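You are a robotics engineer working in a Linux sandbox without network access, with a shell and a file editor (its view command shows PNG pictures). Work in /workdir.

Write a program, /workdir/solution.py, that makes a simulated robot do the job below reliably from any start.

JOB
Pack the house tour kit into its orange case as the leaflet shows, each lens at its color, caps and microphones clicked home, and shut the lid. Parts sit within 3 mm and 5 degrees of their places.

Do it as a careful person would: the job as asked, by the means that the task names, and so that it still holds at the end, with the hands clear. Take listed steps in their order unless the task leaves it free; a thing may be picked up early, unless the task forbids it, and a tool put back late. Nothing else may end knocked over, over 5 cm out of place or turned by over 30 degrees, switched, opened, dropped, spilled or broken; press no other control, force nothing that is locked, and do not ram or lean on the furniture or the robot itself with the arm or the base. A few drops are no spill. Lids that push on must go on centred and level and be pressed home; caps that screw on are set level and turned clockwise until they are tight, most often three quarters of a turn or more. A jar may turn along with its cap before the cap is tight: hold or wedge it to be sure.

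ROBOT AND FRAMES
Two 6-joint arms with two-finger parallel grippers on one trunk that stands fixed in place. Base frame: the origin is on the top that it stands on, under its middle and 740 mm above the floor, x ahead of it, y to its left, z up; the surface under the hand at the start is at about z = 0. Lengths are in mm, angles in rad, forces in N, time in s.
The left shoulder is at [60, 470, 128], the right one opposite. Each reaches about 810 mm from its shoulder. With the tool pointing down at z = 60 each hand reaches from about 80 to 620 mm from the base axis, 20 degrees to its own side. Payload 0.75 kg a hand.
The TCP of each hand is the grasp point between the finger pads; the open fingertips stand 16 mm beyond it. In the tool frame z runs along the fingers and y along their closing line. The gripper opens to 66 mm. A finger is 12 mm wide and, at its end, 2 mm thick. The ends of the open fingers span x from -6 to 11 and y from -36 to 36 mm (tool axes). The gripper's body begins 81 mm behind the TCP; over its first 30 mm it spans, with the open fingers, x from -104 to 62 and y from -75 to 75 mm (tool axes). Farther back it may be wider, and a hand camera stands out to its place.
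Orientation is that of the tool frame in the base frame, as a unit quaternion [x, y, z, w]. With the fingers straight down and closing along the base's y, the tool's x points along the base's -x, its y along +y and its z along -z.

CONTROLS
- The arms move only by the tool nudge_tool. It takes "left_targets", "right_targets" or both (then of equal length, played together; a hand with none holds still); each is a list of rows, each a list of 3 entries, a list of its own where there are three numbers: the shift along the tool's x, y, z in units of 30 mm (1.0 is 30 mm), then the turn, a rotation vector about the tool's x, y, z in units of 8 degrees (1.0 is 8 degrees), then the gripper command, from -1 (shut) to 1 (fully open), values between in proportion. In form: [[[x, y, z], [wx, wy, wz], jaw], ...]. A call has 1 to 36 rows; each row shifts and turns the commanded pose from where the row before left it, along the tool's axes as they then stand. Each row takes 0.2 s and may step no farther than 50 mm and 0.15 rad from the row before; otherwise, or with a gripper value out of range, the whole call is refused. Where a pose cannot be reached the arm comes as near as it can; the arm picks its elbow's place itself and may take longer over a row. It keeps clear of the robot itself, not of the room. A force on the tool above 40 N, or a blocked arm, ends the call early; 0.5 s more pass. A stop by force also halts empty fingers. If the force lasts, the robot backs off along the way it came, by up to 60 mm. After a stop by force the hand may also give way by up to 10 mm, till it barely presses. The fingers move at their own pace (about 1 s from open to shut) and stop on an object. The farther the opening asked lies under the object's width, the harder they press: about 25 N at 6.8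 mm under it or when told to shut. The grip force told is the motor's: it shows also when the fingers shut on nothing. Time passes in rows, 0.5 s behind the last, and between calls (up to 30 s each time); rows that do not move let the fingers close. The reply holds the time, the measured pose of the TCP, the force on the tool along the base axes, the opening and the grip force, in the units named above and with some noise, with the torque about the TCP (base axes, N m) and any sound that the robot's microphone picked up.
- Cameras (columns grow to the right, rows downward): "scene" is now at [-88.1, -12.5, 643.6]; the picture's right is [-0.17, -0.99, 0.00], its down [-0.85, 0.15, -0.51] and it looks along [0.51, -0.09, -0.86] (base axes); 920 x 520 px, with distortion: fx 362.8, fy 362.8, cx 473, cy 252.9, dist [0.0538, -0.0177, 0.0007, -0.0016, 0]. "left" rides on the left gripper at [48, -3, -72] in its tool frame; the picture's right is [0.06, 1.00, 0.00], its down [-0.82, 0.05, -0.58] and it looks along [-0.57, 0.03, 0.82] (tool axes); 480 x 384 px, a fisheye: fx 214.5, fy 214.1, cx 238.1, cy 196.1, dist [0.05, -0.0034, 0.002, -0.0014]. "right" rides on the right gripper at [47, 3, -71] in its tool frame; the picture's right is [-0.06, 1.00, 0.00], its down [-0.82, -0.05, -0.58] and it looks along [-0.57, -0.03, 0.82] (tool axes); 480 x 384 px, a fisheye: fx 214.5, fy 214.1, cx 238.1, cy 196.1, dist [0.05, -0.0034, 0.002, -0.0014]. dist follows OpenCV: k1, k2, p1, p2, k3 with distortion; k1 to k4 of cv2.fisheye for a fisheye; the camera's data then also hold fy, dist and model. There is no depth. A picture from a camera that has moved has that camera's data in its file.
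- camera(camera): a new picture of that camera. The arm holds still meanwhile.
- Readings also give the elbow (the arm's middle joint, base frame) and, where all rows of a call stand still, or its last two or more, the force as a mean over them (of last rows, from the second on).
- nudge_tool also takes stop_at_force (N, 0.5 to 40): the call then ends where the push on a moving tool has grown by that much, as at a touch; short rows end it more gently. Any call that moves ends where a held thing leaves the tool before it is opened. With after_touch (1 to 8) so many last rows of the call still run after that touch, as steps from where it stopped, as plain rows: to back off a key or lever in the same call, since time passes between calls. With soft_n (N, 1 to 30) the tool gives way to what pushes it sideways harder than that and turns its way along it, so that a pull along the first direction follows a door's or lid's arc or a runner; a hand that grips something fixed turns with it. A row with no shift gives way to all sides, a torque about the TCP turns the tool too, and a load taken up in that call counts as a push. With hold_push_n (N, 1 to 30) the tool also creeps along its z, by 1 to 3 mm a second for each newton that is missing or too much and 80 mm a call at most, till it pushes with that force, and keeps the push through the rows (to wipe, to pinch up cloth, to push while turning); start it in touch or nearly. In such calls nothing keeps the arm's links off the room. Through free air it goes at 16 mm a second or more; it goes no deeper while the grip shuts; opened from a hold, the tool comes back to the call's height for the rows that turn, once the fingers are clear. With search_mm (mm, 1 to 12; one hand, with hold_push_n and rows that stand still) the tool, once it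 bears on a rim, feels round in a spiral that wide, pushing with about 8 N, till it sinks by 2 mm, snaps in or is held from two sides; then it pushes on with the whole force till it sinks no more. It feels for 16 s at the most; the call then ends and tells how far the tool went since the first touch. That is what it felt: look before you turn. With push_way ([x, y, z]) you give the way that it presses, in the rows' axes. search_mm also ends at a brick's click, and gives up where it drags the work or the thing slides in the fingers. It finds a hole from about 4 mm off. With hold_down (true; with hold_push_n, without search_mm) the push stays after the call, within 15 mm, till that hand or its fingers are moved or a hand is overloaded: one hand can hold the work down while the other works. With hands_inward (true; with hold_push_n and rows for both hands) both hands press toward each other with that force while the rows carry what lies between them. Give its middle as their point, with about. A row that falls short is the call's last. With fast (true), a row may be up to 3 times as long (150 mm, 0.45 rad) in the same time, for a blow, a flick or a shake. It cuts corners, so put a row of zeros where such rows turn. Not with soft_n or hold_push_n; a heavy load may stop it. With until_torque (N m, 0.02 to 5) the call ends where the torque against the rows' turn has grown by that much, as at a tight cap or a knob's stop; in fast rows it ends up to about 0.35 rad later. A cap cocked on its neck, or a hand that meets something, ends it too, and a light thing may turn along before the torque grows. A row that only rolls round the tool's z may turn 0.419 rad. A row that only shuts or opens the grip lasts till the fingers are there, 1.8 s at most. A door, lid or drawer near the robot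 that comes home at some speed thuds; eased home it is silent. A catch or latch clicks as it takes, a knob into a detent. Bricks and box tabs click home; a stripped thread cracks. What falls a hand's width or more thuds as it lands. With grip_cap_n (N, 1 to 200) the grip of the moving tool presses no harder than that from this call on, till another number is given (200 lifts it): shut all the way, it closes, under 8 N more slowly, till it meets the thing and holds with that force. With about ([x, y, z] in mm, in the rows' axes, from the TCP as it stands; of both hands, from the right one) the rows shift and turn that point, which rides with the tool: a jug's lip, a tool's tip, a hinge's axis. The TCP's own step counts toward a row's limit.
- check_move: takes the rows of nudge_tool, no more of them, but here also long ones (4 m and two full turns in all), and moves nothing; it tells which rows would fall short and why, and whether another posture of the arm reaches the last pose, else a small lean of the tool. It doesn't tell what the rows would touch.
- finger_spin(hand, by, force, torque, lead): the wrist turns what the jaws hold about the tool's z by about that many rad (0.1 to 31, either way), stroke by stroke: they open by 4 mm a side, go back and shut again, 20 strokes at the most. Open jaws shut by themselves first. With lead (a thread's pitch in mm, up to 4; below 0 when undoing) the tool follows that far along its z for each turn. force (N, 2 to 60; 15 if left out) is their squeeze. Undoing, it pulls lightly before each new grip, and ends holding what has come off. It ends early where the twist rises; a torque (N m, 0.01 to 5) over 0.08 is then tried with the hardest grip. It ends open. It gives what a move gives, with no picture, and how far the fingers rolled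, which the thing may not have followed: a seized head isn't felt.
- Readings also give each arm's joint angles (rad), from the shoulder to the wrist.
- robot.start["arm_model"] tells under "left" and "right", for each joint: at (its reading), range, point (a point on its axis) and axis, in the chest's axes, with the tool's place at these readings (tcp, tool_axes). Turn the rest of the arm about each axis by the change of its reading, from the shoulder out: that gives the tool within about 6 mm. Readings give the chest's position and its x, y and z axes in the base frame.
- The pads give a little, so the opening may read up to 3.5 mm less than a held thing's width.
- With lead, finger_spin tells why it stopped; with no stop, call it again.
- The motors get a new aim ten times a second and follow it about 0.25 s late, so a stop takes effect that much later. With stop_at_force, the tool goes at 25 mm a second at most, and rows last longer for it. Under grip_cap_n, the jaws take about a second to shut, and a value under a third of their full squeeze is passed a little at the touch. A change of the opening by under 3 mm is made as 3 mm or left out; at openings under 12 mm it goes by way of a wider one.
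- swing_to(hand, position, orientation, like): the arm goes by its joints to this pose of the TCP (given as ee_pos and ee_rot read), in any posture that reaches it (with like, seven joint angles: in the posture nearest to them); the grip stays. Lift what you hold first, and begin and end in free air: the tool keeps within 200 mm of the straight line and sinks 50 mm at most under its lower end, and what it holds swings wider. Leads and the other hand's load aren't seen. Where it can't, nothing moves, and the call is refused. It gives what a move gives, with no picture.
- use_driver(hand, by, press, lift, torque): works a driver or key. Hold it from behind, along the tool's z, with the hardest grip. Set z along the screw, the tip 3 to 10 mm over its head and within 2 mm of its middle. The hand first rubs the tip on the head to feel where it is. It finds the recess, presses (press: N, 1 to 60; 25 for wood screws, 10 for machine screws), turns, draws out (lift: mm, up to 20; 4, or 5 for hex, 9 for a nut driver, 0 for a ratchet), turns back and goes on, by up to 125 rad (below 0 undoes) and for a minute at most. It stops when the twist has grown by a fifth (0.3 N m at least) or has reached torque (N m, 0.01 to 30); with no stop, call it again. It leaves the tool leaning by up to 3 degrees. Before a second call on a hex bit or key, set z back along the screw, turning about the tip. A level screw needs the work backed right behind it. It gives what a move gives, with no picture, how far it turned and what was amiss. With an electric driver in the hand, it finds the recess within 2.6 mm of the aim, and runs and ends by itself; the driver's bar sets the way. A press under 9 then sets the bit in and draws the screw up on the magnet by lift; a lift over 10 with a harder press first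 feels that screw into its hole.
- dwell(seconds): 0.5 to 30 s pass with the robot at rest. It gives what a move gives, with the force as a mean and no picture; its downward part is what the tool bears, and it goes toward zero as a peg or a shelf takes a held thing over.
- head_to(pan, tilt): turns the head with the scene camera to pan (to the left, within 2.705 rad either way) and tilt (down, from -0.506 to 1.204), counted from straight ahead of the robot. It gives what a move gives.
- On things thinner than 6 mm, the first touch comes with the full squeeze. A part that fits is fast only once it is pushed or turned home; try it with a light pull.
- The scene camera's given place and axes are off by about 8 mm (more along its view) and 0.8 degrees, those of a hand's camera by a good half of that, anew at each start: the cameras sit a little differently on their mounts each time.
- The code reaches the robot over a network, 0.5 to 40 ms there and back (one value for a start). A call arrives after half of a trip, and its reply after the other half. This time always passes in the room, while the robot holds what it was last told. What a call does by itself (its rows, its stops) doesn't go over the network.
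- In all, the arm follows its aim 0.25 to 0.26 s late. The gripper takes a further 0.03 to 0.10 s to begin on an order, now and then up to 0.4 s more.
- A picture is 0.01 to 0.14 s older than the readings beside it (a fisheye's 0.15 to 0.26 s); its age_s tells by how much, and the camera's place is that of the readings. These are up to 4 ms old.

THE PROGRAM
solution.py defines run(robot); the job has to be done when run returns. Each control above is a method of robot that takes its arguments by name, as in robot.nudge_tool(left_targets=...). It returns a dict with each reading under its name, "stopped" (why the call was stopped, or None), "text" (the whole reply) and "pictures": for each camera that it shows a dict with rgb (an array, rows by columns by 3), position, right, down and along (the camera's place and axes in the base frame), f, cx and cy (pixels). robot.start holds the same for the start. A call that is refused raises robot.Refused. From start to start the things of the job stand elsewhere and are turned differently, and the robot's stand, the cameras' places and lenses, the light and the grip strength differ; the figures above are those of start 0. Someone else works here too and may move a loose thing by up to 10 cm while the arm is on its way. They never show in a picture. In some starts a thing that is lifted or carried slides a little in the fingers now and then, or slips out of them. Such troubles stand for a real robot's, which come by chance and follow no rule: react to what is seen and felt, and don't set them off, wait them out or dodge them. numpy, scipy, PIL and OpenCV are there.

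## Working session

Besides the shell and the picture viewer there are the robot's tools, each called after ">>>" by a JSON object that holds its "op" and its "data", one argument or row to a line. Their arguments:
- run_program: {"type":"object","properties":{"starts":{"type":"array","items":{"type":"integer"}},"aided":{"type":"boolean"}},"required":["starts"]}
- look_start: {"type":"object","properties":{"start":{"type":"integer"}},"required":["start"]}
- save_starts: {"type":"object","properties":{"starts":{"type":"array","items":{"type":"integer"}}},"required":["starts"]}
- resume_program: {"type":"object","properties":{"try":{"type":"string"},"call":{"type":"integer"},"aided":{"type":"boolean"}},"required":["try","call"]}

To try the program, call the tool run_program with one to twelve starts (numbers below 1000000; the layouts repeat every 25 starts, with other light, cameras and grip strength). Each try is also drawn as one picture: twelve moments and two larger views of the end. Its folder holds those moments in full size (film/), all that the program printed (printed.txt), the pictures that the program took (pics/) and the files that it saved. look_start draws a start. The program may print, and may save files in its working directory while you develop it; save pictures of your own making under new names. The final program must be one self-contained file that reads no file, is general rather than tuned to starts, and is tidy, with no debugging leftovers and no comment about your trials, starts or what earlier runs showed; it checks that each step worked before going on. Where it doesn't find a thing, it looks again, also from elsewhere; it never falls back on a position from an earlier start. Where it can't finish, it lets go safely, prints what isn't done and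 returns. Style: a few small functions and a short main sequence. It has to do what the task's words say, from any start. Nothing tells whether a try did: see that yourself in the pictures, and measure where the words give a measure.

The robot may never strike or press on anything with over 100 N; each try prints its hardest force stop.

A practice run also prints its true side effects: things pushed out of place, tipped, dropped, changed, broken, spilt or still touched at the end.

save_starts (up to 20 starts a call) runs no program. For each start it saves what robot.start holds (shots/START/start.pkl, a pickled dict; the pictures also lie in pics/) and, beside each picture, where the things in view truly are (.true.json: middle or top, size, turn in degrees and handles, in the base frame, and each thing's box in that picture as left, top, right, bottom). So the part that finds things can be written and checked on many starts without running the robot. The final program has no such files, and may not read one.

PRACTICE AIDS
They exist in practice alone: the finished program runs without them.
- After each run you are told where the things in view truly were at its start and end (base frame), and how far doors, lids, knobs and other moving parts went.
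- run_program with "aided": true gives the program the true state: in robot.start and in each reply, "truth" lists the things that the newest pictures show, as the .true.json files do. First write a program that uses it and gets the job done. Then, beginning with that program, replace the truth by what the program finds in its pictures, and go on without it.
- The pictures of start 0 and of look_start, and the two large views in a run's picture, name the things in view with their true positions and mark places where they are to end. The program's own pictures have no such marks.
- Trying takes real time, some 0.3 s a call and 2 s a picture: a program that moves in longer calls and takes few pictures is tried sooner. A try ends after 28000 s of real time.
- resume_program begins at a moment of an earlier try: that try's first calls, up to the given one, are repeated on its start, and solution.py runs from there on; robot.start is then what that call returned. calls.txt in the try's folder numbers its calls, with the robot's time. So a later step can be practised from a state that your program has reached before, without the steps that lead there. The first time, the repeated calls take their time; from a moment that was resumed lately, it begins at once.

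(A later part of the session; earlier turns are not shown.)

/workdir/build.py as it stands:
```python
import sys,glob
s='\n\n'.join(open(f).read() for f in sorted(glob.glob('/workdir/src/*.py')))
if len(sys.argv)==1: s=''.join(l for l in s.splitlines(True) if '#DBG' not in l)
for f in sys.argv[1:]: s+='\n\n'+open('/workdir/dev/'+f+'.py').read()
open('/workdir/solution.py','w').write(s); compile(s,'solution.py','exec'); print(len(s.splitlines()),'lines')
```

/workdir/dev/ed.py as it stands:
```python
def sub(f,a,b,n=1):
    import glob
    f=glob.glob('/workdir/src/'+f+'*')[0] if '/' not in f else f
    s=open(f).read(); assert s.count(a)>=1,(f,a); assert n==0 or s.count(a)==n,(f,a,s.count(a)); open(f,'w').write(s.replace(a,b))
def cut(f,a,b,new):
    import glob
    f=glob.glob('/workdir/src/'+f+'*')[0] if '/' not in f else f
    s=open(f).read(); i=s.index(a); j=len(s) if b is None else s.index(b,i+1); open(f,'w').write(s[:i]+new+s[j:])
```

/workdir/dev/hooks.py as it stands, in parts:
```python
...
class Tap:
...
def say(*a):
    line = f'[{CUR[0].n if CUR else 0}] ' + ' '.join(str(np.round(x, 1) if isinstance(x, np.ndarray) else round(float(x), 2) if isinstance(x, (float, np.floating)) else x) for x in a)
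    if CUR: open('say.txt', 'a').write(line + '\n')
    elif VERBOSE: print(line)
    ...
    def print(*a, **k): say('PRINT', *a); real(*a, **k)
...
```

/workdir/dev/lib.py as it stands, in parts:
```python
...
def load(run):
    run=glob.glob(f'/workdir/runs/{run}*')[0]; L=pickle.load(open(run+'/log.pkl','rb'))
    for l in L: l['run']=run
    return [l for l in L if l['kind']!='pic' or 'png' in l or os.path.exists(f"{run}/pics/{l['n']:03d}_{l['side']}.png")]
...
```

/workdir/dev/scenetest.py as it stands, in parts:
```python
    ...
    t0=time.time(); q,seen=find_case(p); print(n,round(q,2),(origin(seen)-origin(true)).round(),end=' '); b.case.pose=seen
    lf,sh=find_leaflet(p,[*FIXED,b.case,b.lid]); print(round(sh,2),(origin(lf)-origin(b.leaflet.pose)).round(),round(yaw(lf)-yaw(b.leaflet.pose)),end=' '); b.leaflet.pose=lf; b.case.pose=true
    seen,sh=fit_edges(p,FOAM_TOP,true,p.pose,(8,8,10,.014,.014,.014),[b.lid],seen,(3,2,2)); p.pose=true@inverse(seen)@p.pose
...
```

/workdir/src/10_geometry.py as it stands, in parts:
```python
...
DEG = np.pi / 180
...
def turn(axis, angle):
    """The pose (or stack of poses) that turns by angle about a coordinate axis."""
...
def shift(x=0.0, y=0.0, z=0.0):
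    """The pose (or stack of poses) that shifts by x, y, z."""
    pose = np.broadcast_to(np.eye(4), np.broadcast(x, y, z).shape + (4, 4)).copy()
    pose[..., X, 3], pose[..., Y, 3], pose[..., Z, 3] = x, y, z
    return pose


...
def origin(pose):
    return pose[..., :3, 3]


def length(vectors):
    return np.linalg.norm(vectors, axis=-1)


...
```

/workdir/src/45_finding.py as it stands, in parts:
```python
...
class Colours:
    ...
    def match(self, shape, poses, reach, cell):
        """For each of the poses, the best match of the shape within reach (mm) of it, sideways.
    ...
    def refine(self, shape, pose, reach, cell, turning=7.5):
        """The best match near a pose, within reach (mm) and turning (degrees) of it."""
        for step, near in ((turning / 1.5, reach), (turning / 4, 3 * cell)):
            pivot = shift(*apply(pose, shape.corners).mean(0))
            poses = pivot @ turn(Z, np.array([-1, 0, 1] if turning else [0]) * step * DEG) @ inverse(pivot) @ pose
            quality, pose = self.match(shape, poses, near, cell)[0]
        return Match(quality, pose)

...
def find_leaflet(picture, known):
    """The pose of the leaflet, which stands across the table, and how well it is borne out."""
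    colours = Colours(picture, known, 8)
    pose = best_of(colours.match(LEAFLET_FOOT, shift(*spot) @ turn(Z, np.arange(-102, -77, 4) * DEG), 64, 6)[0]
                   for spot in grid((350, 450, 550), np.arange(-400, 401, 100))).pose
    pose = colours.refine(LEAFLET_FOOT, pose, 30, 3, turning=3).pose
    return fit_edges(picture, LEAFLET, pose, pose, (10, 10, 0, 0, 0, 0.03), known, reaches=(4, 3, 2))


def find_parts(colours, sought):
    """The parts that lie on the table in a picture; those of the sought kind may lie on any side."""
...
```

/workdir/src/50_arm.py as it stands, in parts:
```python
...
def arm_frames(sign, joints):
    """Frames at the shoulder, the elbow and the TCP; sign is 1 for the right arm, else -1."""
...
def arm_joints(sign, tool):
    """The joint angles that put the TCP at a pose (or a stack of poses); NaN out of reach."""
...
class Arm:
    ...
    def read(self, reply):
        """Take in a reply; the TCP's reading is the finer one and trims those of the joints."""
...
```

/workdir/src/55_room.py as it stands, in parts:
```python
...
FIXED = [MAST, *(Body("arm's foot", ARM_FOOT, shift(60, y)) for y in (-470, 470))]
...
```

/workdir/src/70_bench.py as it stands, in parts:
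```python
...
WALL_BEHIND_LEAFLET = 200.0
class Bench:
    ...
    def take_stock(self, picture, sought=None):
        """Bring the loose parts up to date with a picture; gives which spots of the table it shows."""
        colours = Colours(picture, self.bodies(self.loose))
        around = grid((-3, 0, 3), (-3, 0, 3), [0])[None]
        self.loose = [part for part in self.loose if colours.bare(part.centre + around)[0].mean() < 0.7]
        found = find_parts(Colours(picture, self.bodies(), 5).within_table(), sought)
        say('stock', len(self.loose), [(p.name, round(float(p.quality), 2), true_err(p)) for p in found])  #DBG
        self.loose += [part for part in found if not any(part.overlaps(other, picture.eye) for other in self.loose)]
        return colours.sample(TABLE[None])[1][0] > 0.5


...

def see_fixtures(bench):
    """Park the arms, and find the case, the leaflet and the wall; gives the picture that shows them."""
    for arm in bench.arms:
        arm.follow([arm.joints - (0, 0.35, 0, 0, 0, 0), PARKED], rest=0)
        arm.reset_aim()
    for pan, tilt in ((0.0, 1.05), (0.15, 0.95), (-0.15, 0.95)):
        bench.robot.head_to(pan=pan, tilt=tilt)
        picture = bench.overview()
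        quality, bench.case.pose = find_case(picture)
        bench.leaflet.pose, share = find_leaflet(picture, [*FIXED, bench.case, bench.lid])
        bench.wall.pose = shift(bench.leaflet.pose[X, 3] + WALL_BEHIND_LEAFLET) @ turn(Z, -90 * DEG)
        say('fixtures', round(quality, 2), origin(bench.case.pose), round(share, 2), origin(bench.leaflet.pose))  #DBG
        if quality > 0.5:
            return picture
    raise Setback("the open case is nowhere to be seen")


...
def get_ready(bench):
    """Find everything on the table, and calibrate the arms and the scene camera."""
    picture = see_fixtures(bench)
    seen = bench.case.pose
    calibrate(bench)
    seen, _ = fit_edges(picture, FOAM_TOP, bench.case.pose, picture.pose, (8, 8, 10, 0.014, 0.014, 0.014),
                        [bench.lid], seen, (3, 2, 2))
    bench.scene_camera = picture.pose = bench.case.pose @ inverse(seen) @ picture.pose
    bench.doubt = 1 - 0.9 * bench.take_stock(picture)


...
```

```bash
cd /workdir; cat > /tmp/e.py <<'E'
exec(open('/workdir/dev/ed.py').read())
sub('70','''        found = find_parts(''','''        for part in self.loose:
            if not part.checked and length(part.centre - picture.eye) < 320:
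                quality, pose = colours.refine(part.shape, part.pose, 20, 1.5, 0)
                part.pose = pose if quality > 0.8 else part.pose
        found = find_parts(''')
sub('70','''        bench.leaflet.pose, share = find_leaflet(picture, [*FIXED, bench.case, bench.lid])
        bench.wall.pose = shift(bench.leaflet.pose[X, 3] + WALL_BEHIND_LEAFLET) @ turn(Z, -90 * DEG)
        say('fixtures', round(quality, 2), origin(bench.case.pose), round(share, 2), origin(bench.leaflet.pose))  #DBG
        if quality > 0.5:
''','''        say('case', quality, origin(bench.case.pose))  #DBG
        if quality > 0.5:
            see_leaflet(bench, picture)
''')
sub('70','''def see_fixtures(bench):''','''def see_leaflet(bench, picture):
    bench.leaflet.pose = find_leaflet(picture, [*FIXED, bench.case, bench.lid])
    bench.wall.pose = shift(bench.leaflet.pose[X, 3] + WALL_BEHIND_LEAFLET) @ turn(Z, -90 * DEG)
    say('leaflet', origin(bench.leaflet.pose))  #DBG


def see_fixtures(bench):''')
sub('70','''    bench.doubt = 1 - 0.9''','''    see_leaflet(bench, picture)
    bench.doubt = 1 - 0.9''')
sub('45','''across the table, and how well it is borne out."""''','''across the table."""''')
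sub('45','''known, reaches=(4, 3, 2))''','''known, reaches=(6, 4, 3, 2))[0]''')
sub('/workdir/dev/scenetest.py','lf,sh=find_leaflet(','sh=0; lf=find_leaflet(')
E
python3 /tmp/e.py; python3 build.py hooks
```

```text
1794 lines
```

>>> {"op": "run_program", "data": {
  "starts": [7,6,18],
  "aided": true
}}

```text
start 7: the program ran to its end; ended at 2267 s after 1640 calls; force stops 0; side effects: none; picture: runs/019_start7/film.png
truly, at the start (base frame, mm): orange kit case middle [345.0, 24.0, 18.0], turned -89.0 degrees; blue lens middle [76.0, 257.0, 17.0], turned 142.0 degrees; green lens middle [158.0, 310.0, 15.0], turned -98.0 degrees; red lens middle [115.0, 121.0, 21.0], turned 171.0 degrees; microphone charger middle [338.0, -425.0, 13.0], turned -55.0 degrees; camera battery middle [487.0, -295.0, 20.0], turned -2.0 degrees; camera battery middle [212.0, -108.0, 20.0], turned -155.0 degrees; video light middle [249.0, -210.0, 21.0], turned -178.0 degrees; tour camera middle [325.0, -258.0, 21.0], turned -6.0 degrees; folded tripod middle [399.0, 384.0, 14.0], turned 85.0 degrees; lens cap middle [265.0, 220.0, 6.0], turned 173.0 degrees; lens cap middle [341.0, 288.0, 6.0], turned -72.0 degrees; lens cap middle [255.0, 389.0, 6.0], turned 15.0 degrees; clip microphone middle [132.0, -299.0, 7.0], turned -93.0 degrees; clip microphone middle [219.0, -400.0, 7.0], turned 100.0 degrees; kit case lid middle [484.0, 26.0, 122.0], turned to 105.0 degrees (shut 0.0, open 105.0)
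truly, at the end (base frame, mm): orange kit case middle [347.0, 25.0, 18.0], turned -90.0 degrees; blue lens middle [299.0, 129.0, 35.0], turned 81.0 degrees; green lens middle [299.0, 75.0, 37.0], turned -99.0 degrees; red lens middle [299.0, 20.0, 31.0], turned 96.0 degrees; microphone charger middle [165.0, -260.0, 20.0], turned 60.0 degrees; camera battery middle [351.0, 129.0, 31.0], turned -90.0 degrees; camera battery middle [350.0, 80.0, 31.0], turned 90.0 degrees; video light middle [355.0, 3.0, 31.0], turned -90.0 degrees; tour camera middle [395.0, -70.0, 31.0], turned -90.0 degrees; folded tripod middle [399.0, 85.0, 34.0], turned -90.0 degrees; lens cap middle [265.0, 220.0, 6.0], turned 173.0 degrees; lens cap middle [341.0, 288.0, 6.0], turned -72.0 degrees; lens cap middle [299.0, 129.0, 50.0], turned -15.0 degrees; clip microphone middle [131.0, -300.0, 7.0], turned -93.0 degrees; clip microphone middle [299.0, -48.0, 34.0], turned 89.0 degrees; leaflet middle [604.0, 307.0, 133.0], turned -90.0 degrees
truly, parts that move: kit case lid turns from 0 (shut) to 105 (open) degrees: 105 at the start, 104.9 to 105 on the way, 105 at the end
Setback: the left hand has no view of the case
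Setback: the grip missed the cap
Setback: the grip missed the cap
Setback: the grip missed the cap
Setback: the grip missed the cap
Setback: the grip missed the cap
Setback: the grip missed the cap
Not done: a cap is not packed.
Setback: the grip missed the cap
Setback: the grip missed the cap
Setback: the grip missed the cap
Setback: the grip missed the cap
Setback: the grip missed the cap
Setback: the grip missed the cap
Not done: a cap is not packed.
Setback: the charger is not where it was seen
Setback: the charger does not go in
Setback: the charger does not go in
Setback: the charger does not go in
Setback: the charger does not go in
Setback: the charger does not go in
Not done: a charger is not packed.
Setback: the microphone is not where it was seen
Setback: the grip missed the microphone
Setback: no grip brings the microphone to its place
Setback: no grip brings the microphone to its place
Setback: no grip brings the microphone to its place
Setback: no grip brings the microphone to its place
Setback: no grip brings the microphone to its place
Not done: a microphone is not packed.
Setback: the grip missed the lid's tab
Setback: the left arm cannot go straight on
Setback: the grip missed the lid's tab
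1640 calls 2267 s 4252 real 180 cpu

start 6: the program ran to its end; ended at 27 s after 18 calls; force stops 0; side effects: none; picture: runs/019_start6/film.png
truly, at the start (base frame, mm): orange kit case middle [320.0, 40.0, 18.0], turned -90.0 degrees; blue lens middle [140.0, 321.0, 17.0], turned -12.0 degrees; green lens middle [222.0, 443.0, 15.0], turned 0.0 degrees; red lens middle [148.0, 131.0, 21.0], turned 111.0 degrees; microphone charger middle [195.0, -196.0, 13.0], turned -11.0 degrees; camera battery middle [549.0, -284.0, 20.0], turned -85.0 degrees; camera battery middle [462.0, -145.0, 20.0], turned -81.0 degrees; video light middle [376.0, -168.0, 21.0], turned -118.0 degrees; tour camera middle [425.0, -276.0, 21.0], turned 80.0 degrees; folded tripod middle [432.0, 306.0, 14.0], turned 87.0 degrees; lens cap middle [204.0, 267.0, 6.0], turned -92.0 degrees; lens cap middle [342.0, 266.0, 6.0], turned -164.0 degrees; lens cap middle [321.0, 368.0, 6.0], turned -78.0 degrees; clip microphone middle [279.0, -331.0, 7.0], turned -6.0 degrees; clip microphone middle [226.0, -391.0, 7.0], turned 179.0 degrees; kit case lid middle [459.0, 40.0, 122.0], turned to 105.0 degrees (shut 0.0, open 105.0)
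truly, at the end (base frame, mm): orange kit case middle [320.0, 40.0, 18.0], turned -90.0 degrees; blue lens middle [140.0, 321.0, 17.0], turned -12.0 degrees; green lens middle [222.0, 443.0, 15.0], turned 0.0 degrees; red lens middle [148.0, 131.0, 21.0], turned 111.0 degrees; microphone charger middle [195.0, -196.0, 13.0], turned -11.0 degrees; camera battery middle [549.0, -284.0, 20.0], turned -85.0 degrees; camera battery middle [462.0, -145.0, 20.0], turned -81.0 degrees; video light middle [376.0, -168.0, 21.0], turned -118.0 degrees; tour camera middle [425.0, -276.0, 21.0], turned 80.0 degrees; folded tripod middle [432.0, 306.0, 14.0], turned 87.0 degrees; lens cap middle [204.0, 267.0, 6.0], turned -92.0 degrees; lens cap middle [342.0, 266.0, 6.0], turned -164.0 degrees; lens cap middle [321.0, 368.0, 6.0], turned -78.0 degrees; clip microphone middle [279.0, -331.0, 7.0], turned -6.0 degrees; clip microphone middle [226.0, -391.0, 7.0], turned 179.0 degrees; leaflet middle [589.0, 362.0, 133.0], turned -82.0 degrees
truly, parts that move: kit case lid turns from 0 (shut) to 105 (open) degrees: 105 at the start, 105 to 105 on the way, 105 at the end
Setback: the left hand has no view of the case
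Setback: the left hand has no view of the case
Setback: the left hand has no view of the case
Nothing is packed: the case could not be made out.
18 calls 27 s 45 real 7 cpu

start 18: the program ran to its end; ended at 1592 s after 1096 calls; force stops 0; side effects: none; picture: runs/019_start18/film.png
truly, at the start (base frame, mm): orange kit case middle [351.0, -35.0, 18.0], turned -95.0 degrees; blue lens middle [190.0, 285.0, 17.0], turned 144.0 degrees; green lens middle [322.0, 384.0, 15.0], turned -74.0 degrees; red lens middle [138.0, 107.0, 21.0], turned -22.0 degrees; microphone charger middle [187.0, -60.0, 13.0], turned -46.0 degrees; camera battery middle [316.0, -223.0, 20.0], turned -32.0 degrees; camera battery middle [212.0, -202.0, 20.0], turned -1.0 degrees; video light middle [175.0, -373.0, 21.0], turned -150.0 degrees; tour camera middle [489.0, -313.0, 21.0], turned -113.0 degrees; folded tripod middle [463.0, 363.0, 14.0], turned -88.0 degrees; lens cap middle [258.0, 181.0, 6.0], turned -102.0 degrees; lens cap middle [384.0, 157.0, 6.0], turned 48.0 degrees; lens cap middle [292.0, 308.0, 6.0], turned -67.0 degrees; clip microphone middle [282.0, -302.0, 7.0], turned -42.0 degrees; clip microphone middle [339.0, -296.0, 7.0], turned 162.0 degrees; kit case lid middle [489.0, -47.0, 122.0], turned to 105.0 degrees (shut 0.0, open 105.0)
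truly, at the end (base frame, mm): orange kit case middle [351.0, -35.0, 18.0], turned -95.0 degrees; blue lens middle [313.0, 73.0, 35.0], turned 158.0 degrees; green lens middle [308.0, 20.0, 37.0], turned -125.0 degrees; red lens middle [303.0, -36.0, 31.0], turned 38.0 degrees; microphone charger middle [296.0, -116.0, 33.0], turned 85.0 degrees; camera battery middle [364.0, 69.0, 31.0], turned 85.0 degrees; camera battery middle [360.0, 20.0, 31.0], turned 85.0 degrees; video light middle [175.0, -373.0, 21.0], turned -150.0 degrees; tour camera middle [391.0, -134.0, 31.0], turned -95.0 degrees; folded tripod middle [409.0, 21.0, 34.0], turned -95.0 degrees; lens cap middle [258.0, 181.0, 6.0], turned -102.0 degrees; lens cap middle [384.0, 157.0, 6.0], turned 48.0 degrees; lens cap middle [313.0, 73.0, 50.0], turned -96.0 degrees; clip microphone middle [298.0, -97.0, 46.0], turned 85.0 degrees; clip microphone middle [339.0, -296.0, 7.0], turned 162.0 degrees; leaflet middle [603.0, 374.0, 133.0], turned -89.0 degrees
truly, parts that move: kit case lid turns from 0 (shut) to 105 (open) degrees: 105 at the start, 104.4 to 105 on the way, 105 at the end
Setback: the tripod does not go in
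Not done: no light is to be found.
Setback: the right arm cannot reach
Setback: the left arm was stopped: stopped in row 7 (left hand): the held thing left the tool; the commanded pose is now the measured one
Setback: the grip missed the cap
Setback: the grip missed the cap
Setback: the grip missed the cap
Setback: the grip missed the cap
Setback: the grip missed the cap
Setback: the grip missed the cap
Not done: a cap is not packed.
Setback: the grip missed the cap
Setback: the grip missed the cap
Setback: the grip missed the cap
Setback: the grip missed the cap
Setback: the grip missed the cap
Setback: the grip missed the cap
Not done: a cap is not packed.
Setback: the grip missed the microphone
Setback: the grip missed the microphone
Setback: the grip missed the microphone
Setback: the grip missed the microphone
Setback: the grip missed the microphone
Setback: the grip missed the microphone
Not done: a microphone is not packed.
Setback: the right arm cannot go straight on
Setback: the right arm cannot go straight on
Setback: the right arm cannot go straight on
1096 calls 1592 s 2705 real 117 cpu
```

```bash
cd /workdir; cat > dev/log.sh <<'E'
#!/bin/bash
# log.sh RUN FROM TO [level]  : level 0 = main lines, 2 = all
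f=$(ls -d /workdir/runs/$1*|head -1)/say.txt
awk -v a=$2 -v b=$3 -v l=${4:-0} '{n=substr($1,2)+0; if(n>=a&&n<=b){ s=$0; sub(/^\[[0-9]+\] /,"",s); match(s,/^ */); if(RLENGTH<=l){gsub(/ +/," ");gsub(/\[ /,"[");gsub(/\. /," ");gsub(/\.\]/,"]"); print substr($0,1,230)}}}' $f
E
chmod +x dev/log.sh; dev/log.sh 019_start7 0 760
```

```text
[6] case 0.91 [347.8 38.7 0 ]
[6] leaflet [517.2 329.7 0 ]
[6] PRINT Setback: the left hand has no view of the case
[12] case 0.91 [347.8 38.6 0 ]
[12] leaflet [517.1 329.7 0 ]
[15] left 0.9 1.1 [-0.1 0.5 0.3 -6.6 0.2 2.6]
[17] left 0.9 4.7 [0.2 0.7 0 -5.7 0.9 6.2]
[19] left 0.92 5.6 [0 0.7 0 -5.5 1.1 6.2]
[21] left 0.95 5.2 [0 0.7 -0.1 -5.5 1.2 6.4]
[23] left 0.92 5.7 [-0 0.6 0.1 -5.4 1.2 6.4]
[25] left 0.95 5.5 [0 0.7 -0.1 -5.4 1.2 6.5]
[29] right 0.94 5.5 [2.1 0.6 -0.7 -4 -0.1 2 ]
[31] right 0.87 5.4 [1.8 1 -1.3 -3.8 0.4 1.7]
[33] right 0.75 8.0 [1.6 1.2 -1.7 -3.6 0.2 0.7]
[35] right 0.92 8.4 [1.6 0.9 -1.3 -3.5 -0 1 ]
[37] right 0.96 7.8 [1.6 0.9 -1.3 -3.6 0.1 0.9]
[40] right 0.87 5.4 [1.6 0.6 -0.8 -3.7 0.1 0.9]
[40] leaflet [508.6 309.8 0 ]
[40] stock 0 [('tripod', 0.96, 'E -4 2 -0 y0'), ('cap', 0.97, 'E -4 2 0 y0'), ('cap', 0.95, 'E -3 3 0 y0'), ('cap', 0.95, 'E -4 4 0 y0'), ('blue lens', 0.95, 'E -2 3 0 y0'), ('battery', 0.94, 'E -5 3 0 y-5'), ('charger', 0.87, 'E 
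[43] stock 13 [('tripod', 0.91, 'E -5 3 -0 y0')]
[43] inspected tripod 0.91 E -4 4 -0 y0
[43] MOVE tripod left 27.6 packs 0 117.5
[46] examine 0.93 0.59 3.3 E -2 3 -1 y-1
[53] grip 27.6 27.4 [-0.5 0.8 1.1 -0.1 -0.1 -0.5]
[62] OFFER (0, 0) [-0.2 -0.5 2.6 -0.2 0.1 -0.2] T 2.5 0.1 z19.0 yaw 0 tilt 1
[67] IN [-0.5 -0.3 -3.2 0 0.5 0.1] T 2.5 0.1 z12.0 yaw 0 tilt 1
[73] BOTTOM 0.4 False
[76] SITS 0.77 [-0.4 0.7 0.9] T 2.6 1.1 z0.0 yaw 0 tilt 0
[79] stock 12 [('camera', 0.91, 'E 3 1 0 y-1')]
[79] inspected camera 0.91 E 2 2 0 y-1
[79] MOVE camera right 58.0 packs 0 168.8
[82] examine 0.89 0.8 1.8 E 1 1 -0 y0
[89] grip 58.0 57.4 [0 0.9 0.3 0 -0.2 0 ]
[97] OFFER (0, 0) [-0.1 0.2 4.2 0.1 0.2 0 ] T -0.2 -0.1 z31.0 yaw 0 tilt 0
[103] IN [-0.2 -0 -3.7 -0.1 0.1 0.2] T -0.2 -0.1 z23.0 yaw 0 tilt 0
[113] BOTTOM -0.9 False
[116] SITS 0.86 [0.1 -0.3 -1.7] T -0.2 -0.1 z0.0 yaw 0 tilt 0
[118] stock 11 [('light', 0.81, 'E -0 1 0 y1')]
[118] inspected light 0.81 E 0 2 0 y1
[118] MOVE light right 22.0 packs 0 217.3
[121] examine 0.8 0.61 1.0 E 1 2 -0 y0
[128] grip 22.0 21.1 [-0.4 0.7 -0.4 -0.4 -0.5 0.1]
[141] OFFER (0, 0) [1.5 -0.5 -0.6 -0.2 -0.4 0 ] T 2.1 -0.4 z26.0 yaw -1 tilt 1
[145] slipped 0.89 0.61 [-0.1 0.5 -1.1 -0 2.7 -0.5]
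[145] MISSED [1.3 -0.1 0.4 0.1 -2.6 0.5] T 1.2 0.6 z26.0 yaw -1 tilt 1
[151] OFFER (0, 0) [0.2 0.4 4 -0 0 0.2] T 1.2 0.6 z29.0 yaw -1 tilt 3
[157] MISSED [0.6 0.1 -1.7 0.1 -0.9 0.2] T 0.2 0.6 z22.0 yaw -1 tilt 3
[166] OFFER (1.3, 0) [1.9 -0.5 3 -0 -0.2 -0.1] T 2.1 -0.4 z28.0 yaw -1 tilt 2
[171] MISSED [1.2 -0.1 0.2 0.1 -0.4 -0.1] T 1.2 0.6 z25.0 yaw -1 tilt 2
[180] OFFER (-1.3, 0) [-0.4 0 1.9 -0.1 -0.2 0.2] T 0.2 0.6 z27.0 yaw -1 tilt 2
[185] MISSED [-1 0.2 1.8 0.1 -0.3 0.1] T -0.8 0.6 z26.0 yaw -1 tilt 2
[195] OFFER (0, 1.3) [-0.2 1.5 4.9 0.1 0.1 0 ] T 1.2 1.6 z31.0 yaw -1 tilt 2
[201] IN [-1.2 0.4 -2.2 0.2 0.1 0.1] T -0.8 0.6 z23.0 yaw -1 tilt 3
[211] BOTTOM 3.4 False
[214] SITS 0.8 [0.7 0.1 2.2] T 0.2 0.6 z0.0 yaw 0 tilt 0
[243] PRESSED 0.5 False
[246] stock 10 [('battery', 0.83, 'E 1 6 0 y-3')]
[246] inspected battery 0.82 E 2 5 0 y4
[246] MOVE battery right 13.0 packs 30 375.6
[249] examine 0.62 0.77 5.9 E 0 0 -0 y1
[257] grip 13.0 12.2 [0.1 -0.5 1.1 0.2 0.1 0.1]
[263] slipped 1.0 0.94 [-0.7 -0.2 0.4 -0.1 -4.7 0.2]
[267] OFFER (0, 0) [0.1 0.2 3.3 0 0.1 0.2] T -0.9 0.8 z27.0 yaw 0 tilt 4
[273] MISSED [-1.7 0.6 -1.5 0 0.9 -0.4] T -2.9 1.9 z22.0 yaw 0 tilt 5
[278] OFFER (0, 0) [0.1 0 3.3 0.1 -0 0.1] T -0.9 0.8 z27.0 yaw 0 tilt 4
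[284] MISSED [-0.7 -0.1 -1.7 0.2 0.6 0.1] T -1.9 0.9 z22.0 yaw 0 tilt 5
[289] OFFER (1.3, 0) [1.4 -0.5 4.7 0 -0 -0 ] T 0.1 -0.2 z29.0 yaw 0 tilt 4
[295] IN [2.4 -0.3 -6.9 0.1 -0 0.1] T 1.1 0.8 z17.0 yaw 0 tilt 4
[303] BOTTOM 4.9 False
[306] SITS 0.94 [-0.6 0.5 -2.1] T 0.1 1.8 z0.0 yaw 0 tilt 0
[331] PRESSED 2.1 False
[335] stock 9 [('battery', 0.8, 'E -2 2 0 y2')]
[335] inspected battery 0.8 E -1 1 0 y0
[335] MOVE battery right 13.0 packs 15 492.4
[338] examine 0.86 0.89 1.2 E -1 1 -1 y2
[345] grip 13.0 11.9 [-1 -0.2 0.5 -0.1 0.1 0.3]
[355] OFFER (0, 0) [-0.1 0.4 4.1 0 -0.1 -0.1] T 1.1 0.9 z30.0 yaw 0 tilt 1
[361] IN [-0.5 -0 -2.9 0.3 -0 0.1] T 1.1 0.9 z22.0 yaw 0 tilt 1
[371] BOTTOM 1.8 False
[374] SITS 0.9 [-0.7 -0.2 0.3] T 0.1 -0.0 z0.0 yaw -1 tilt 0
[377] stock 8 [('blue lens', 0.85, 'E -4 3 0 y0')]
[377] inspected blue lens 0.86 E -3 3 0 y0
[377] MOVE blue lens left 34.0 packs 15 543.9
[380] examine 0.97 0.77 0.7 E -3 2 -0 y0
[387] grip 34.0 32.3 [0 -0.9 -0.3 0.7 -0.3 -0 ]
[391] slipped 0.75 0.66 [1.9 0.1 -3.1 0.1 3.2 0.3]
[399] OFFER (0, 0) [-0.4 0.5 3.6 -0 0.1 0.2] T 4.2 0.8 z18.0 yaw 0 tilt 3
[403] MISSED [-0.2 0.4 0.4 0.7 -0.6 -0.3] T 4.2 1.8 z17.0 yaw 0 tilt 3
[407] OFFER (0, 0) [0 0.6 3.9 -0 0.1 -0.1] T 4.2 0.8 z19.0 yaw 0 tilt 3
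[410] MISSED [-0 0.9 2 0.3 -0.1 -0.3] T 4.2 1.8 z17.0 yaw 0 tilt 3
[414] OFFER (1.3, 0) [1.2 -0.1 3.6 0 -0.1 -0.1] T 6.2 0.7 z21.0 yaw 0 tilt 2
[418] MISSED [5.3 -0.2 0.4 0.3 0 -0.7] T 6.2 0.7 z17.0 yaw 0 tilt 2
[424] OFFER (-1.3, 0) [-0.8 -0.2 4.4 0.1 -0.3 0.1] T -0.8 0.8 z21.0 yaw 0 tilt 3
[430] IN [-1.1 -0.2 -4.4 0.4 -0.5 -0.2] T -0.8 0.8 z12.0 yaw 0 tilt 3
[436] BOTTOM 0.9 False
[439] SITS 0.89 [-0.1 0.9 -1.9] T 0.2 1.8 z0.0 yaw 0 tilt 0
[441] stock 7 [('green lens', 0.95, 'E -2 3 0 y0')]
[441] inspected green lens 0.96 E -4 3 0 y0
[441] MOVE green lens left 34.0 packs 0 615.8
[444] examine 0.96 0.75 1.1 E -3 2 -0 y0
[452] grip 34.0 32.3 [0.1 -0.8 0.3 0.2 -0.6 0.2]
[459] OFFER (0, 0) [0.3 0 2.6 -0 0 0.1] T -0.8 0.9 z18.0 yaw 0 tilt 0
[464] IN [-0.5 0.1 -3.8 0 0.1 0.1] T -0.8 0.9 z11.0 yaw 0 tilt 0
[469] BOTTOM 0.7 False
[472] SITS 0.85 [-0.3 1.2 -2 ] T -0.8 0.9 z0.0 yaw 0 tilt 0
[474] stock 6 [('red lens', 0.91, 'E -4 4 0 y0')]
[474] inspected red lens 0.91 E -4 4 0 y0
[474] MOVE red lens left 34.0 packs 15 646.5
[477] examine 0.98 0.7 1.6 E -3 2 -0 y0
[484] grip 34.0 33.0 [0.1 1 0.6 0.2 0 0.3]
[488] slipped 0.8 0.71 [1.1 0 -2.2 -0.1 2.5 -0.1]
[494] OFFER (0, 0) [0.1 -0.2 4.3 0.1 -0 -0.2] T 0.2 -0.1 z30.0 yaw 0 tilt 2
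[500] IN [-0.5 -0.1 -2.9 0 0.1 -0.1] T -0.8 -0.1 z20.0 yaw 0 tilt 2
[510] BOTTOM 7.2 False
[513] SITS 0.93 [0.6 0.5 -0.5] T 0.2 0.9 z0.0 yaw 0 tilt 0
[545] PRESSED 0.5 False
[549] stock 5 [('cap', 0.94, 'E -3 6 0 y0')]
[549] inspected cap 0.95 E -4 6 0 y0
[549] MOVE cap left 38.8 packs 0 735.8
[552] examine 0.94 0.86 1.1 E -3 5 -0 y0
[559] grip 38.8 38.0 [-0.6 0.1 0.5 -0.2 -0.1 0 ]
[566] OFFER (0, 0) [0.1 0.3 3 0 0.1 0.2] T -0.8 0.8 z12.0 yaw 0 tilt 1
[571] IN [-0.7 -0.3 -3.8 0.2 0.1 0.2] T -0.8 0.8 z4.0 yaw 0 tilt 1
[575] BOTTOM -0.2 True
[578] SITS 0.87 [-0 0.6 0.2] T 0.2 1.8 z0.0 yaw 0 tilt 0
[580] stock 4 [('cap', 0.87, 'E -2 4 0 y0')]
[580] inspected cap 0.87 E -3 4 0 y0
[580] MOVE cap left 38.8 packs 0 765.6
[583] examine 0.86 0.9 1.3 E -3 3 -0 y0
[585] grip 38.8 0 [0 0.2 11 -0.2 -0.2 -0.5]
[587] PRINT Setback: the grip missed the cap
[591] stock 4 [('cap', 0.94, 'E -3 4 0 y0')]
[591] inspected cap 0.94 E -3 6 0 y0
[591] MOVE cap left 38.8 packs 0 778.9
[594] examine 0.93 0.78 1.4 E -3 5 -1 y0
[596] grip 38.8 0 [-0.2 0.7 8.6 -0.1 -0.1 0.2]
[598] PRINT Setback: the grip missed the cap
[602] stock 4 [('cap', 0.94, 'E -4 5 0 y0')]
[602] inspected cap 0.94 E -3 5 0 y0
[602] MOVE cap left 38.8 packs 0 791.9
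[605] examine 0.93 0.74 1.2 E -3 5 -1 y0
[607] grip 38.8 0 [-0.7 -0.4 8.8 -0.1 -0.3 0.2]
[609] PRINT Setback: the grip missed the cap
[613] stock 4 [('cap', 0.94, 'E -4 5 0 y0')]
[613] inspected cap 0.94 E -3 5 0 y0
[613] MOVE cap left 38.8 packs 0 804.8
[616] examine 0.93 0.74 1.3 E -3 5 -1 y0
[619] grip 38.8 0 [-0.5 0.2 11.2 -0.1 -0.3 -0.3]
[621] PRINT Setback: the grip missed the cap
[625] stock 4 [('cap', 0.93, 'E -4 5 0 y0')]
[625] inspected cap 0.94 E -3 5 0 y0
[625] MOVE cap left 38.8 packs 0 820.3
[628] examine 0.93 0.73 1.5 E -3 4 -1 y0
[630] grip 38.8 0 [-1 0.1 8.7 -0 -0.3 0.2]
[632] PRINT Setback: the grip missed the cap
[636] stock 4 [('cap', 0.94, 'E -4 5 0 y0')]
[636] inspected cap 0.94 E -3 5 0 y0
[636] MOVE cap left 38.8 packs 0 833.3
[639] examine 0.93 0.8 1.3 E -3 5 -1 y0
[641] grip 38.8 0 [-1.1 0.5 8.5 -0.1 -0.3 0.2]
[643] PRINT Setback: the grip missed the cap
[643] PRINT Not done: a cap is not packed.
[645] stock 4 [('cap', 0.94, 'E -3 6 0 y0')]
[645] inspected cap 0.94 E -3 5 0 y0
[645] MOVE cap left 38.8 packs 0 844.3
[648] examine 0.94 0.76 1.1 E -3 5 -1 y0
[650] grip 38.8 0 [-0.2 0.7 8.9 -0.3 -0 0.2]
[652] PRINT Setback: the grip missed the cap
[656] stock 4 [('cap', 0.94, 'E -3 6 0 y0')]
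[656] inspected cap 0.94 E -3 5 0 y0
[656] MOVE cap left 38.8 packs 0 857.2
[659] examine 0.94 0.82 1.3 E -3 5 -1 y0
[661] grip 38.8 0 [0.1 -0 10.2 -0 -0.3 -0 ]
[663] PRINT Setback: the grip missed the cap
[667] stock 4 [('cap', 0.94, 'E -4 5 0 y0')]
[667] inspected cap 0.94 E -3 5 0 y0
[667] MOVE cap left 38.8 packs 0 870.2
[670] examine 0.93 0.79 1.3 E -3 4 -1 y0
[673] grip 38.8 0 [-0.1 0.5 11.1 -0 -0.2 -0.3]
[675] PRINT Setback: the grip missed the cap
[679] stock 4 [('cap', 0.93, 'E -4 5 0 y0')]
[679] inspected cap 0.94 E -3 5 0 y0
[679] MOVE cap left 38.8 packs 0 885.7
[682] examine 0.93 0.74 1.3 E -3 5 -1 y0
[684] grip 38.8 0 [-0.8 0 8.9 -0 -0.1 -0.1]
[686] PRINT Setback: the grip missed the cap
[690] stock 4 [('cap', 0.93, 'E -3 4 0 y0')]
[690] inspected cap 0.94 E -3 5 0 y0
[690] MOVE cap left 38.8 packs 0 898.7
[693] examine 0.93 0.85 1.2 E -3 5 -1 y0
[695] grip 38.8 0 [-0.9 -0.4 8.3 -0 -0.5 -0.1]
[697] PRINT Setback: the grip missed the cap
[701] stock 4 [('cap', 0.94, 'E -3 4 0 y0')]
[701] inspected cap 0.94 E -3 5 0 y0
[701] MOVE cap left 38.8 packs 0 911.7
[704] examine 0.94 0.84 1.2 E -3 4 -1 y0
[707] grip 38.8 0 [-1.3 -0.1 11.5 0.1 -0.2 -0 ]
[709] PRINT Setback: the grip missed the cap
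[709] PRINT Not done: a cap is not packed.
[712] stock 4 [('charger', 0.81, 'E 3 -0 0 y0')]
[712] inspected charger 0.81 E 3 -0 0 y-2
[712] MOVE charger right 38.0 packs 0 929.5
[715] examine 0.19 0.13 35.2 E 14 -60 -0 y-3
[715] PRINT Setback: the charger is not where it was seen
[719] stock 4 [('charger', 0.82, 'E 3 1 0 y1')]
[721] stock 4 [('charger', 0.81, 'E 4 1 0 y-1')]
[721] inspected charger 0.81 E 4 1 0 y1
[721] MOVE charger right 38.0 packs 0 948.7
[724] examine 0.76 0.8 2.3 E 2 0 1 y-0
[731] grip 38.0 37.6 [-0.5 -1.4 -0 -0.1 -0.3 0.1]
[738] OFFER (0, 0) [0.4 -0.4 3.6 0.1 0.3 -0 ] T -4.9 -1.4 z16.0 yaw -1 tilt 0
[744] MISSED [-1.4 -0.5 -0.5 0.1 1.6 -0.1] T -6.8 -0.4 z11.0 yaw -1 tilt 5
[747] slipped 0.89 0.58 [0.5 0 -0.7 -0.1 -5.4 0.2]
[752] OFFER (0, 0) [-0.4 -0.4 3.8 -0.2 -0.2 -0.1] T -5.8 -0.4 z18.0 yaw 0 tilt 2
[757] MISSED [-1.6 0.5 0.8 0.1 0.2 -0 ] T -6.8 0.6 z15.0 yaw 0 tilt 1
[760] slipped 0.9 0.84 [-0.1 0 -0.1 -0.1 -2.5 0.1]
```

```bash
cd /workdir; dev/log.sh 019_start7 581 587 3; dev/log.sh 019_start7 384 424 2; dev/log.sh 019_start7 724 760 2;  dev/log.sh 019_start7 128 146 3
```

```text
[583] examine 0.86 0.9 1.3 E -3 3 -0 y0
[584] home [-0.2 0.2 -0.7]
[585] sink 3.6 [0.1 -0.4 -3.3] -1.1 
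[585] grip 38.8 0 [0 0.2 11 -0.2 -0.2 -0.5]
[587] PRINT Setback: the grip missed the cap
[387] grip 34.0 32.3 [0 -0.9 -0.3 0.7 -0.3 -0 ]
[389] hold 0.62 0.64 [1 0.1 -2.4 0 0.1 0 ]
[391] slipped 0.75 0.66 [1.9 0.1 -3.1 0.1 3.2 0.3]
[391] hold 0.75 0.66 [-0 -0 -0 0 -0 -0]
[391] case 0 0.78 [1.3 -0.8 -1.4]
[393] hold 0.75 0.75 [0.1 0 -0.1 0 0.2 0 ]
[393] case 0 0.77 [-0 -0.5 0.4]
[399] OFFER (0, 0) [-0.4 0.5 3.6 -0 0.1 0.2] T 4.2 0.8 z18.0 yaw 0 tilt 3
[403] hold 0.75 0.77 [0.1 0 -0.2 0 0.1 -0 ]
[403] case 0 0.8 [-0.2 -0.3 -0 ]
[403] MISSED [-0.2 0.4 0.4 0.7 -0.6 -0.3] T 4.2 1.8 z17.0 yaw 0 tilt 3
[406] hold 0.76 0.75 [-0 0 -0 0 0.2 0 ]
[406] case 0 0.78 [0 0.4 -0.2]
[407] OFFER (0, 0) [0 0.6 3.9 -0 0.1 -0.1] T 4.2 0.8 z19.0 yaw 0 tilt 3
[410] hold 0.76 0.77 [0 0 -0.1 -0 0 -0 ]
[410] case 0 0.72 [-0.1 0.1 -0.3]
[410] MISSED [-0 0.9 2 0.3 -0.1 -0.3] T 4.2 1.8 z17.0 yaw 0 tilt 3
[413] hold 0.74 0.75 [-0 -0 -0 0 0.1 0 ]
[413] case 0 0.77 [-0.3 -0.2 0.8]
[414] OFFER (1.3, 0) [1.2 -0.1 3.6 0 -0.1 -0.1] T 6.2 0.7 z21.0 yaw 0 tilt 2
[418] hold 0.73 0.77 [0 0 -0.1 -0 0.1 -0 ]
[418] case 0 0.72 [0.2 0.2 -0.9]
[418] case 12 0.98 [0.5 4.2 -0.1]
[418] MISSED [5.3 -0.2 0.4 0.3 0 -0.7] T 6.2 0.7 z17.0 yaw 0 tilt 2
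[421] hold 0.75 0.71 [0.1 -0 -0.1 0.1 0.3 0 ]
[421] case 0 0.93 [-0 0.2 0.2]
[424] OFFER (-1.3, 0) [-0.8 -0.2 4.4 0.1 -0.3 0.1] T -0.8 0.8 z21.0 yaw 0 tilt 3
[724] examine 0.76 0.8 2.3 E 2 0 1 y-0
[731] grip 38.0 37.6 [-0.5 -1.4 -0 -0.1 -0.3 0.1]
[733] hold 0.66 0.7 [-0.3 -0.3 0.1 -0 0 0.1]
[735] hold 0.91 0.91 [0.8 0.1 -0.7 -0 -0.2 0.1]
[735] case 0 0.76 [0.9 2.7 -1.7]
[737] hold 0.9 0.91 [0.9 0 -0.7 -0 -0.2 0.1]
[737] case 0 0.78 [-0.2 0 -0.1]
[738] OFFER (0, 0) [0.4 -0.4 3.6 0.1 0.3 -0 ] T -4.9 -1.4 z16.0 yaw -1 tilt 0
[744] hold 0.92 0.87 [0.5 0 -1 0 -0.7 0.1]
[744] case 0 0.78 [0.8 -0.2 1 ]
[744] MISSED [-1.4 -0.5 -0.5 0.1 1.6 -0.1] T -6.8 -0.4 z11.0 yaw -1 tilt 5
[747] slipped 0.89 0.58 [0.5 0 -0.7 -0.1 -5.4 0.2]
[747] hold 0.89 0.58 [0 0 -0 0 -0 0]
[747] case 0 0.8 [-0.1 0.3 1.2]
[752] OFFER (0, 0) [-0.4 -0.4 3.8 -0.2 -0.2 -0.1] T -5.8 -0.4 z18.0 yaw 0 tilt 2
[757] hold 0.92 0.94 [0 0 -0.4 -0 -0.3 0 ]
[757] case 0 0.79 [-0.4 -0.6 -0.8]
[757] MISSED [-1.6 0.5 0.8 0.1 0.2 -0 ] T -6.8 0.6 z15.0 yaw 0 tilt 1
[760] slipped 0.9 0.84 [-0.1 0 -0.1 -0.1 -2.5 0.1]
[760] hold 0.9 0.84 [0 -0 0 0 -0 0]
[760] case 0 0.77 [0.1 0.6 0.9]
[128] grip 22.0 21.1 [-0.4 0.7 -0.4 -0.4 -0.5 0.1]
[130] hold 1.0 1.0 [-0 0 -0.3 -0.1 0.1 0.2]
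[132] hold 0.79 0.79 [-0 0.1 -0.1 -0 0.2 0 ]
[132] case 0 0.94 [-1.2 -1 0.1]
[134] hold 0.92 0.85 [-0 0.1 -0.5 0 0.2 0 ]
[134] case 0 0.93 [0 0 0.2]
[135] home [-1.1 0.2 -4.2]
[136] home [-0 0.9 2.5]
[137] home [-0.9 -0.6 -0.6]
[138] home [0.3 1.2 3.5]
[139] home [0.9 0.2 4.4]
[140] home [-0 -1.4 -4.1]
[141] home [-0.4 -1.5 -4.1]
[141] OFFER (0, 0) [1.5 -0.5 -0.6 -0.2 -0.4 0 ] T 2.1 -0.4 z26.0 yaw -1 tilt 1
[142] sink 1.5 [0.1 0.3 0.8] -1.0 
[143] sink 2.9 [0.3 1.1 0.7] 2.1 
[144] sink 4.4 [0.6 1.5 0.7] 2.7 
[145] slipped 0.89 0.61 [-0.1 0.5 -1.1 -0 2.7 -0.5]
[145] hold 0.89 0.61 [0 0 0 -0 -0 -0]
[145] case 0 0.96 [-0.1 0.3 0.4]
[145] MISSED [1.3 -0.1 0.4 0.1 -2.6 0.5] T 1.2 0.6 z26.0 yaw -1 tilt 1
```

```bash
cd /workdir; cat > /tmp/a.py <<'E'
exec(open('/workdir/dev/all.py').read())
L=load('019_start7'); A={l['n']:l for l in L if l['kind']=='aim'}
for n in list(range(133,145))+list(range(345,356)):
    if n in A:
        l=A[n]; s=1 if l['side']=='right' else -1; T=arm_frames(s,l['q']+l['off'])[2]; d=arm_joints(s,shift(z=-15)@T)-l['q']-l['off']
        print(n,((l['aim']-l['q'])*1e3).round(),(l['q']*1e3).round(),(d*1e3).round())
import re,collections
for r in ('019_start7','019_start18'):
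    runs=[];last=-5
    for line in open(f'runs/{r}/say.txt'):
        m=re.match(r'\[(\d+)\]    home \[(.*)\]',line)
        if m:
            n=int(m[1]); v=np.array(m[2].split(),float)
            if n!=last+1: runs.append([])
            runs[-1].append(v); last=n
    print(r,collections.Counter(map(len,runs)))
    for k in range(4): V=np.array([x[k] for x in runs if len(x)>k]); print(k,len(V),np.sqrt((V**2).mean(0)),np.percentile(abs(V[:,2]),[50,90,100]))
calls=[l for l in L if l['kind']=='call']
for name in ('nudge_tool','camera','swing_to'): print(name,sum(c['name']==name for c in calls),round(sum(c['real'] for c in calls if c['name']==name)))
rows=np.array([(max(v for k,v in c['args'].items()),c['real']) for c in calls if c['name']=='nudge_tool']); print(rows.sum(0),np.polyfit(*rows.T,1))
print([round(np.mean([c['real'] for c in calls[i:i+200] if c['name']=='camera']),1) for i in range(0,1600,200)])
E
python3 /tmp/a.py
```

```text
133 [ -5. -49.  13.   9. -15.  -2.] [ 998.  812.  737.   56. 1607. -572.] [ -0.  -0.  50.   0. -50.   0.]
135 [ -3. -33.  -2.   3.  -4.   2.] [ 997.  801.  809.   63. 1538. -578.] [ -0.   5.  41.  -0. -46.   0.]
136 [ -2. -29.   4.   1.  -7.   2.] [ 995.  794.  799.   65. 1546. -576.] [ -0.   4.  43.   0. -47.  -0.]
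137 [ -1. -27.  -5.  -1.  -5.   2.] [ 994.  794.  810.   66. 1543. -576.] [  0.   4.  42.   0. -46.  -0.]
138 [ -1. -24.   1.  -2.  -6.   2.] [ 995.  792.  799.   65. 1546. -576.] [  0.   3.  44.   0. -47.  -0.]
139 [ -1. -21.   7.   1. -12.   5.] [ 994.  793.  796.   61. 1551. -578.] [ -0.   3.  44.  -0. -47.   0.]
140 [ -0. -26.  -2.   2.  -6.  -0.] [ 994.  800.  810.   61. 1541. -572.] [ -0.   5.  41.  -0. -46.   0.]
141 [ -1. -27.  -9.   2.  -3.   2.] [ 995.  799.  812.   61. 1541. -576.] [  0.   5.  41.  -0. -46.   0.]
142 [ -1. -27.  -2.   2.  -9.   2.] [ 995.  799.  809.   61. 1542. -576.] [  0.   5.  41.  -0. -46.   0.]
143 [ -1. -27.   3.   2. -10.   2.] [ 995.  800.  808.   61. 1539. -576.] [  0.   5.  41.  -0. -46.   0.]
144 [ -1. -26.   6.   2. -11.   2.] [ 995.  799.  810.   61. 1536. -576.] [  0.   5.  41.  -0. -46.   0.]
345 [ 1. -9. -4.  0.  6.  5.] [ 1066.   383.  1693.   227.  1280. -2595.] [  0.  25.  17.   2. -41.  -7.]
346 [ -1. -35. -13.   1.   8.  -2.] [ 1066.   325.  1634.   223.  1394. -2569.] [  0.  20.  24.   1. -43.  -7.]
348 [ -4.  -7. -26.   3.   7.   5.] [1017.  965.  426.  197. 1543. -543.] [  0. -27. 103.   1. -75. -10.]
350 [  2. -48.  -2.   6.   1.  -1.] [1017.  901.  599.  199. 1417. -560.] [  0.  -6.  61.   1. -55.  -8.]
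352 [  2. -50.   7.   0.  -3.  -5.] [1018.  882.  669.  208. 1356. -564.] [  0.   0.  50.   2. -49.  -7.]
353 [  2. -45.  -9.   2.   4.  -2.] [1018.  872.  693.  204. 1346. -569.] [  0.   2.  47.   2. -48.  -7.]
354 [  2. -44.  -3.   2.  -0.   1.] [1019.  874.  678.  204. 1355. -571.] [  0.   0.  49.   2. -49.  -7.]
355 [  2. -50.   8.   5.  -8.  -5.] [1020.  881.  668.  201. 1360. -564.] [  0.  -0.  50.   2. -50.  -7.]
019_start7 Counter({1: 43, 2: 33, 3: 14, 4: 10, 5: 5, 6: 3, 7: 2})
0 110 [0.76 0.72 1.91] [1.2 2.6 8.8]
1 67 [0.72 0.7  1.99] [ 0.6   2.44 11.2 ]
2 34 [0.7  0.65 1.53] [0.5  2.58 4.3 ]
3 20 [0.72 0.68 1.43] [0.45 2.15 4.4 ]
019_start18 Counter({1: 27, 2: 18, 7: 5, 4: 5, 5: 4, 3: 4, 6: 4})
0 67 [0.88 0.85 2.93] [ 1.2   4.34 12.1 ]
1 40 [0.74 0.69 1.89] [0.9 2.7 6.3]
2 22 [0.83 0.97 2.39] [1.2  4.02 5.5 ]
3 18 [0.76 0.82 2.25] [0.8  4.11 5.8 ]
nudge_tool 1296 3599
camera 315 449
swing_to 27 29
[6817.   3598.88] [0.28 1.31]
[np.float64(1.6), np.float64(1.4), np.float64(1.4), np.float64(1.4), np.float64(1.4), np.float64(1.4), np.float64(1.4), np.float64(1.5)]
```

```bash
cd /workdir; dev/log.sh 019_start7 1270 1700 | grep -v -E "stock|OFFER|slipped|inspected" | tail -42; echo; dev/log.sh 019_start7 214 243 3 | tail -22
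```

```text
[1465] examine 0.91 0.85 1.9 E 2 2 -0 y180
[1474] grip 13.8 13.2 [-0.3 0.1 -1.4 0 -0.2 0.1]
[1487] IN [0.3 0 -5.7 0.1 -0.1 -0.2] T 0.7 -0.1 z9.0 yaw -180 tilt 3
[1493] BOTTOM -5.6 False
[1496] SITS 0.59 [-0.3 -0.4 -4.2] T 6.7 -0.2 z-12.0 yaw 178 tilt 0
[1522] PRESSED -9.6 False
[1530] search [540 -60 12] 8.4 True
[1530] search [570 210 12] 6.1 False
[1530] search [570 330 12] 6.1 False
[1533] search [480 90 12] 5.3 True
[1533] search [600 300 12] 4.3 False
[1536] search [600 120 12] 3.9 True
[1536] search [600 390 12] 3.6 False
[1539] search [0 300 12] 3.0 True
[1539] search [450 -30 12] 2.9 False
[1541] search [210 -30 12] 2.8 True
[1543] search [480 300 12] 2.6 True
[1546] search [-30 -90 12] 2.5 True
[1549] search [210 510 12] 2.5 True
[1553] search [570 450 12] 3.9 True
[1566] MOVE microphone right 27.8 via 15 2162.4
[1569] examine 0.87 0.83 1.6 E 2 1 0 y-1
[1574] grip 27.8 0 [1.2 -0.9 5.7 0.3 -0.5 -0.2]
[1576] PRINT Setback: the grip missed the microphone
[1580] PRINT Setback: no grip brings the microphone to its place
[1582] PRINT Setback: no grip brings the microphone to its place
[1584] PRINT Setback: no grip brings the microphone to its place
[1586] PRINT Setback: no grip brings the microphone to its place
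[1588] PRINT Setback: no grip brings the microphone to its place
[1588] PRINT Not done: a microphone is not packed.
[1588] sweep 0 7.55 45.0 15.0
[1592] lid 0.54 [-2.2 -2.4 -0.6]
[1601] tab 0.0
[1604] PRINT Setback: the grip missed the lid's tab
[1606] sweep 0 7.55 45.0 15.0
[1609] lid 0.62 [0.7 -5.1 -1.4]
[1621] tab 0.0
[1623] PRINT Setback: the left arm cannot go straight on
[1625] sweep 0 7.55 45.0 15.0
[1628] lid 0.62 [0.4 -4.9 -1.4]
[1636] tab 59.7
[1639] PRINT Setback: the grip missed the lid's tab

[223] sink 5.9 [-0.1 0.3 -5.8] -0.2 
[224] sink 7.4 [0.1 0.4 -7.1] -0.8 
[225] sink 8.9 [-0.3 0.1 -8.9] 1.1 
[226] sink 10.4 [-0.3 0.2 -9.8] 0.3 
[227] sink 11.9 [-0.1 0.1 -12.1] 0.1 
[228] sink 13.3 [-0.1 0.6 -13.3] -0.4 
[229] sink 14.8 [-0.1 -0 -14.6] 0.6 
[230] sink 16.3 [0 -0 -16.4] -0.9 
[231] sink 17.8 [-0.3 -0.2 -17.2] 0.6 
[232] sink 19.3 [-0.2 -0.2 -19.3] -0.4 
[233] sink 20.7 [0 0.4 -20.1] 0.0 
[234] sink 22.2 [0.2 -0 -22.2] 0.0 
[235] sink 23.7 [0.4 0.4 -23.5] -0.3 
[236] sink 25.2 [0.1 0.3 -24.6] -1.0 
[237] sink 26.7 [0.1 0.3 -26.3] 0.6 
[238] sink 28.1 [0 0.4 -27.6] 0.2 
[239] sink 29.6 [0.1 0.4 -28 ] 2.3 
[240] sink 31.1 [0.5 0.8 -28.1] 3.5 
[241] sink 32.6 [0.8 1.2 -28.1] 4.7 
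[242] sink 34.1 [0.8 1.5 -28.3] 5.9 
[243] sink 35.6 [1.1 1.9 -28.4] 9.0 
[243] PRESSED 0.5 False
```

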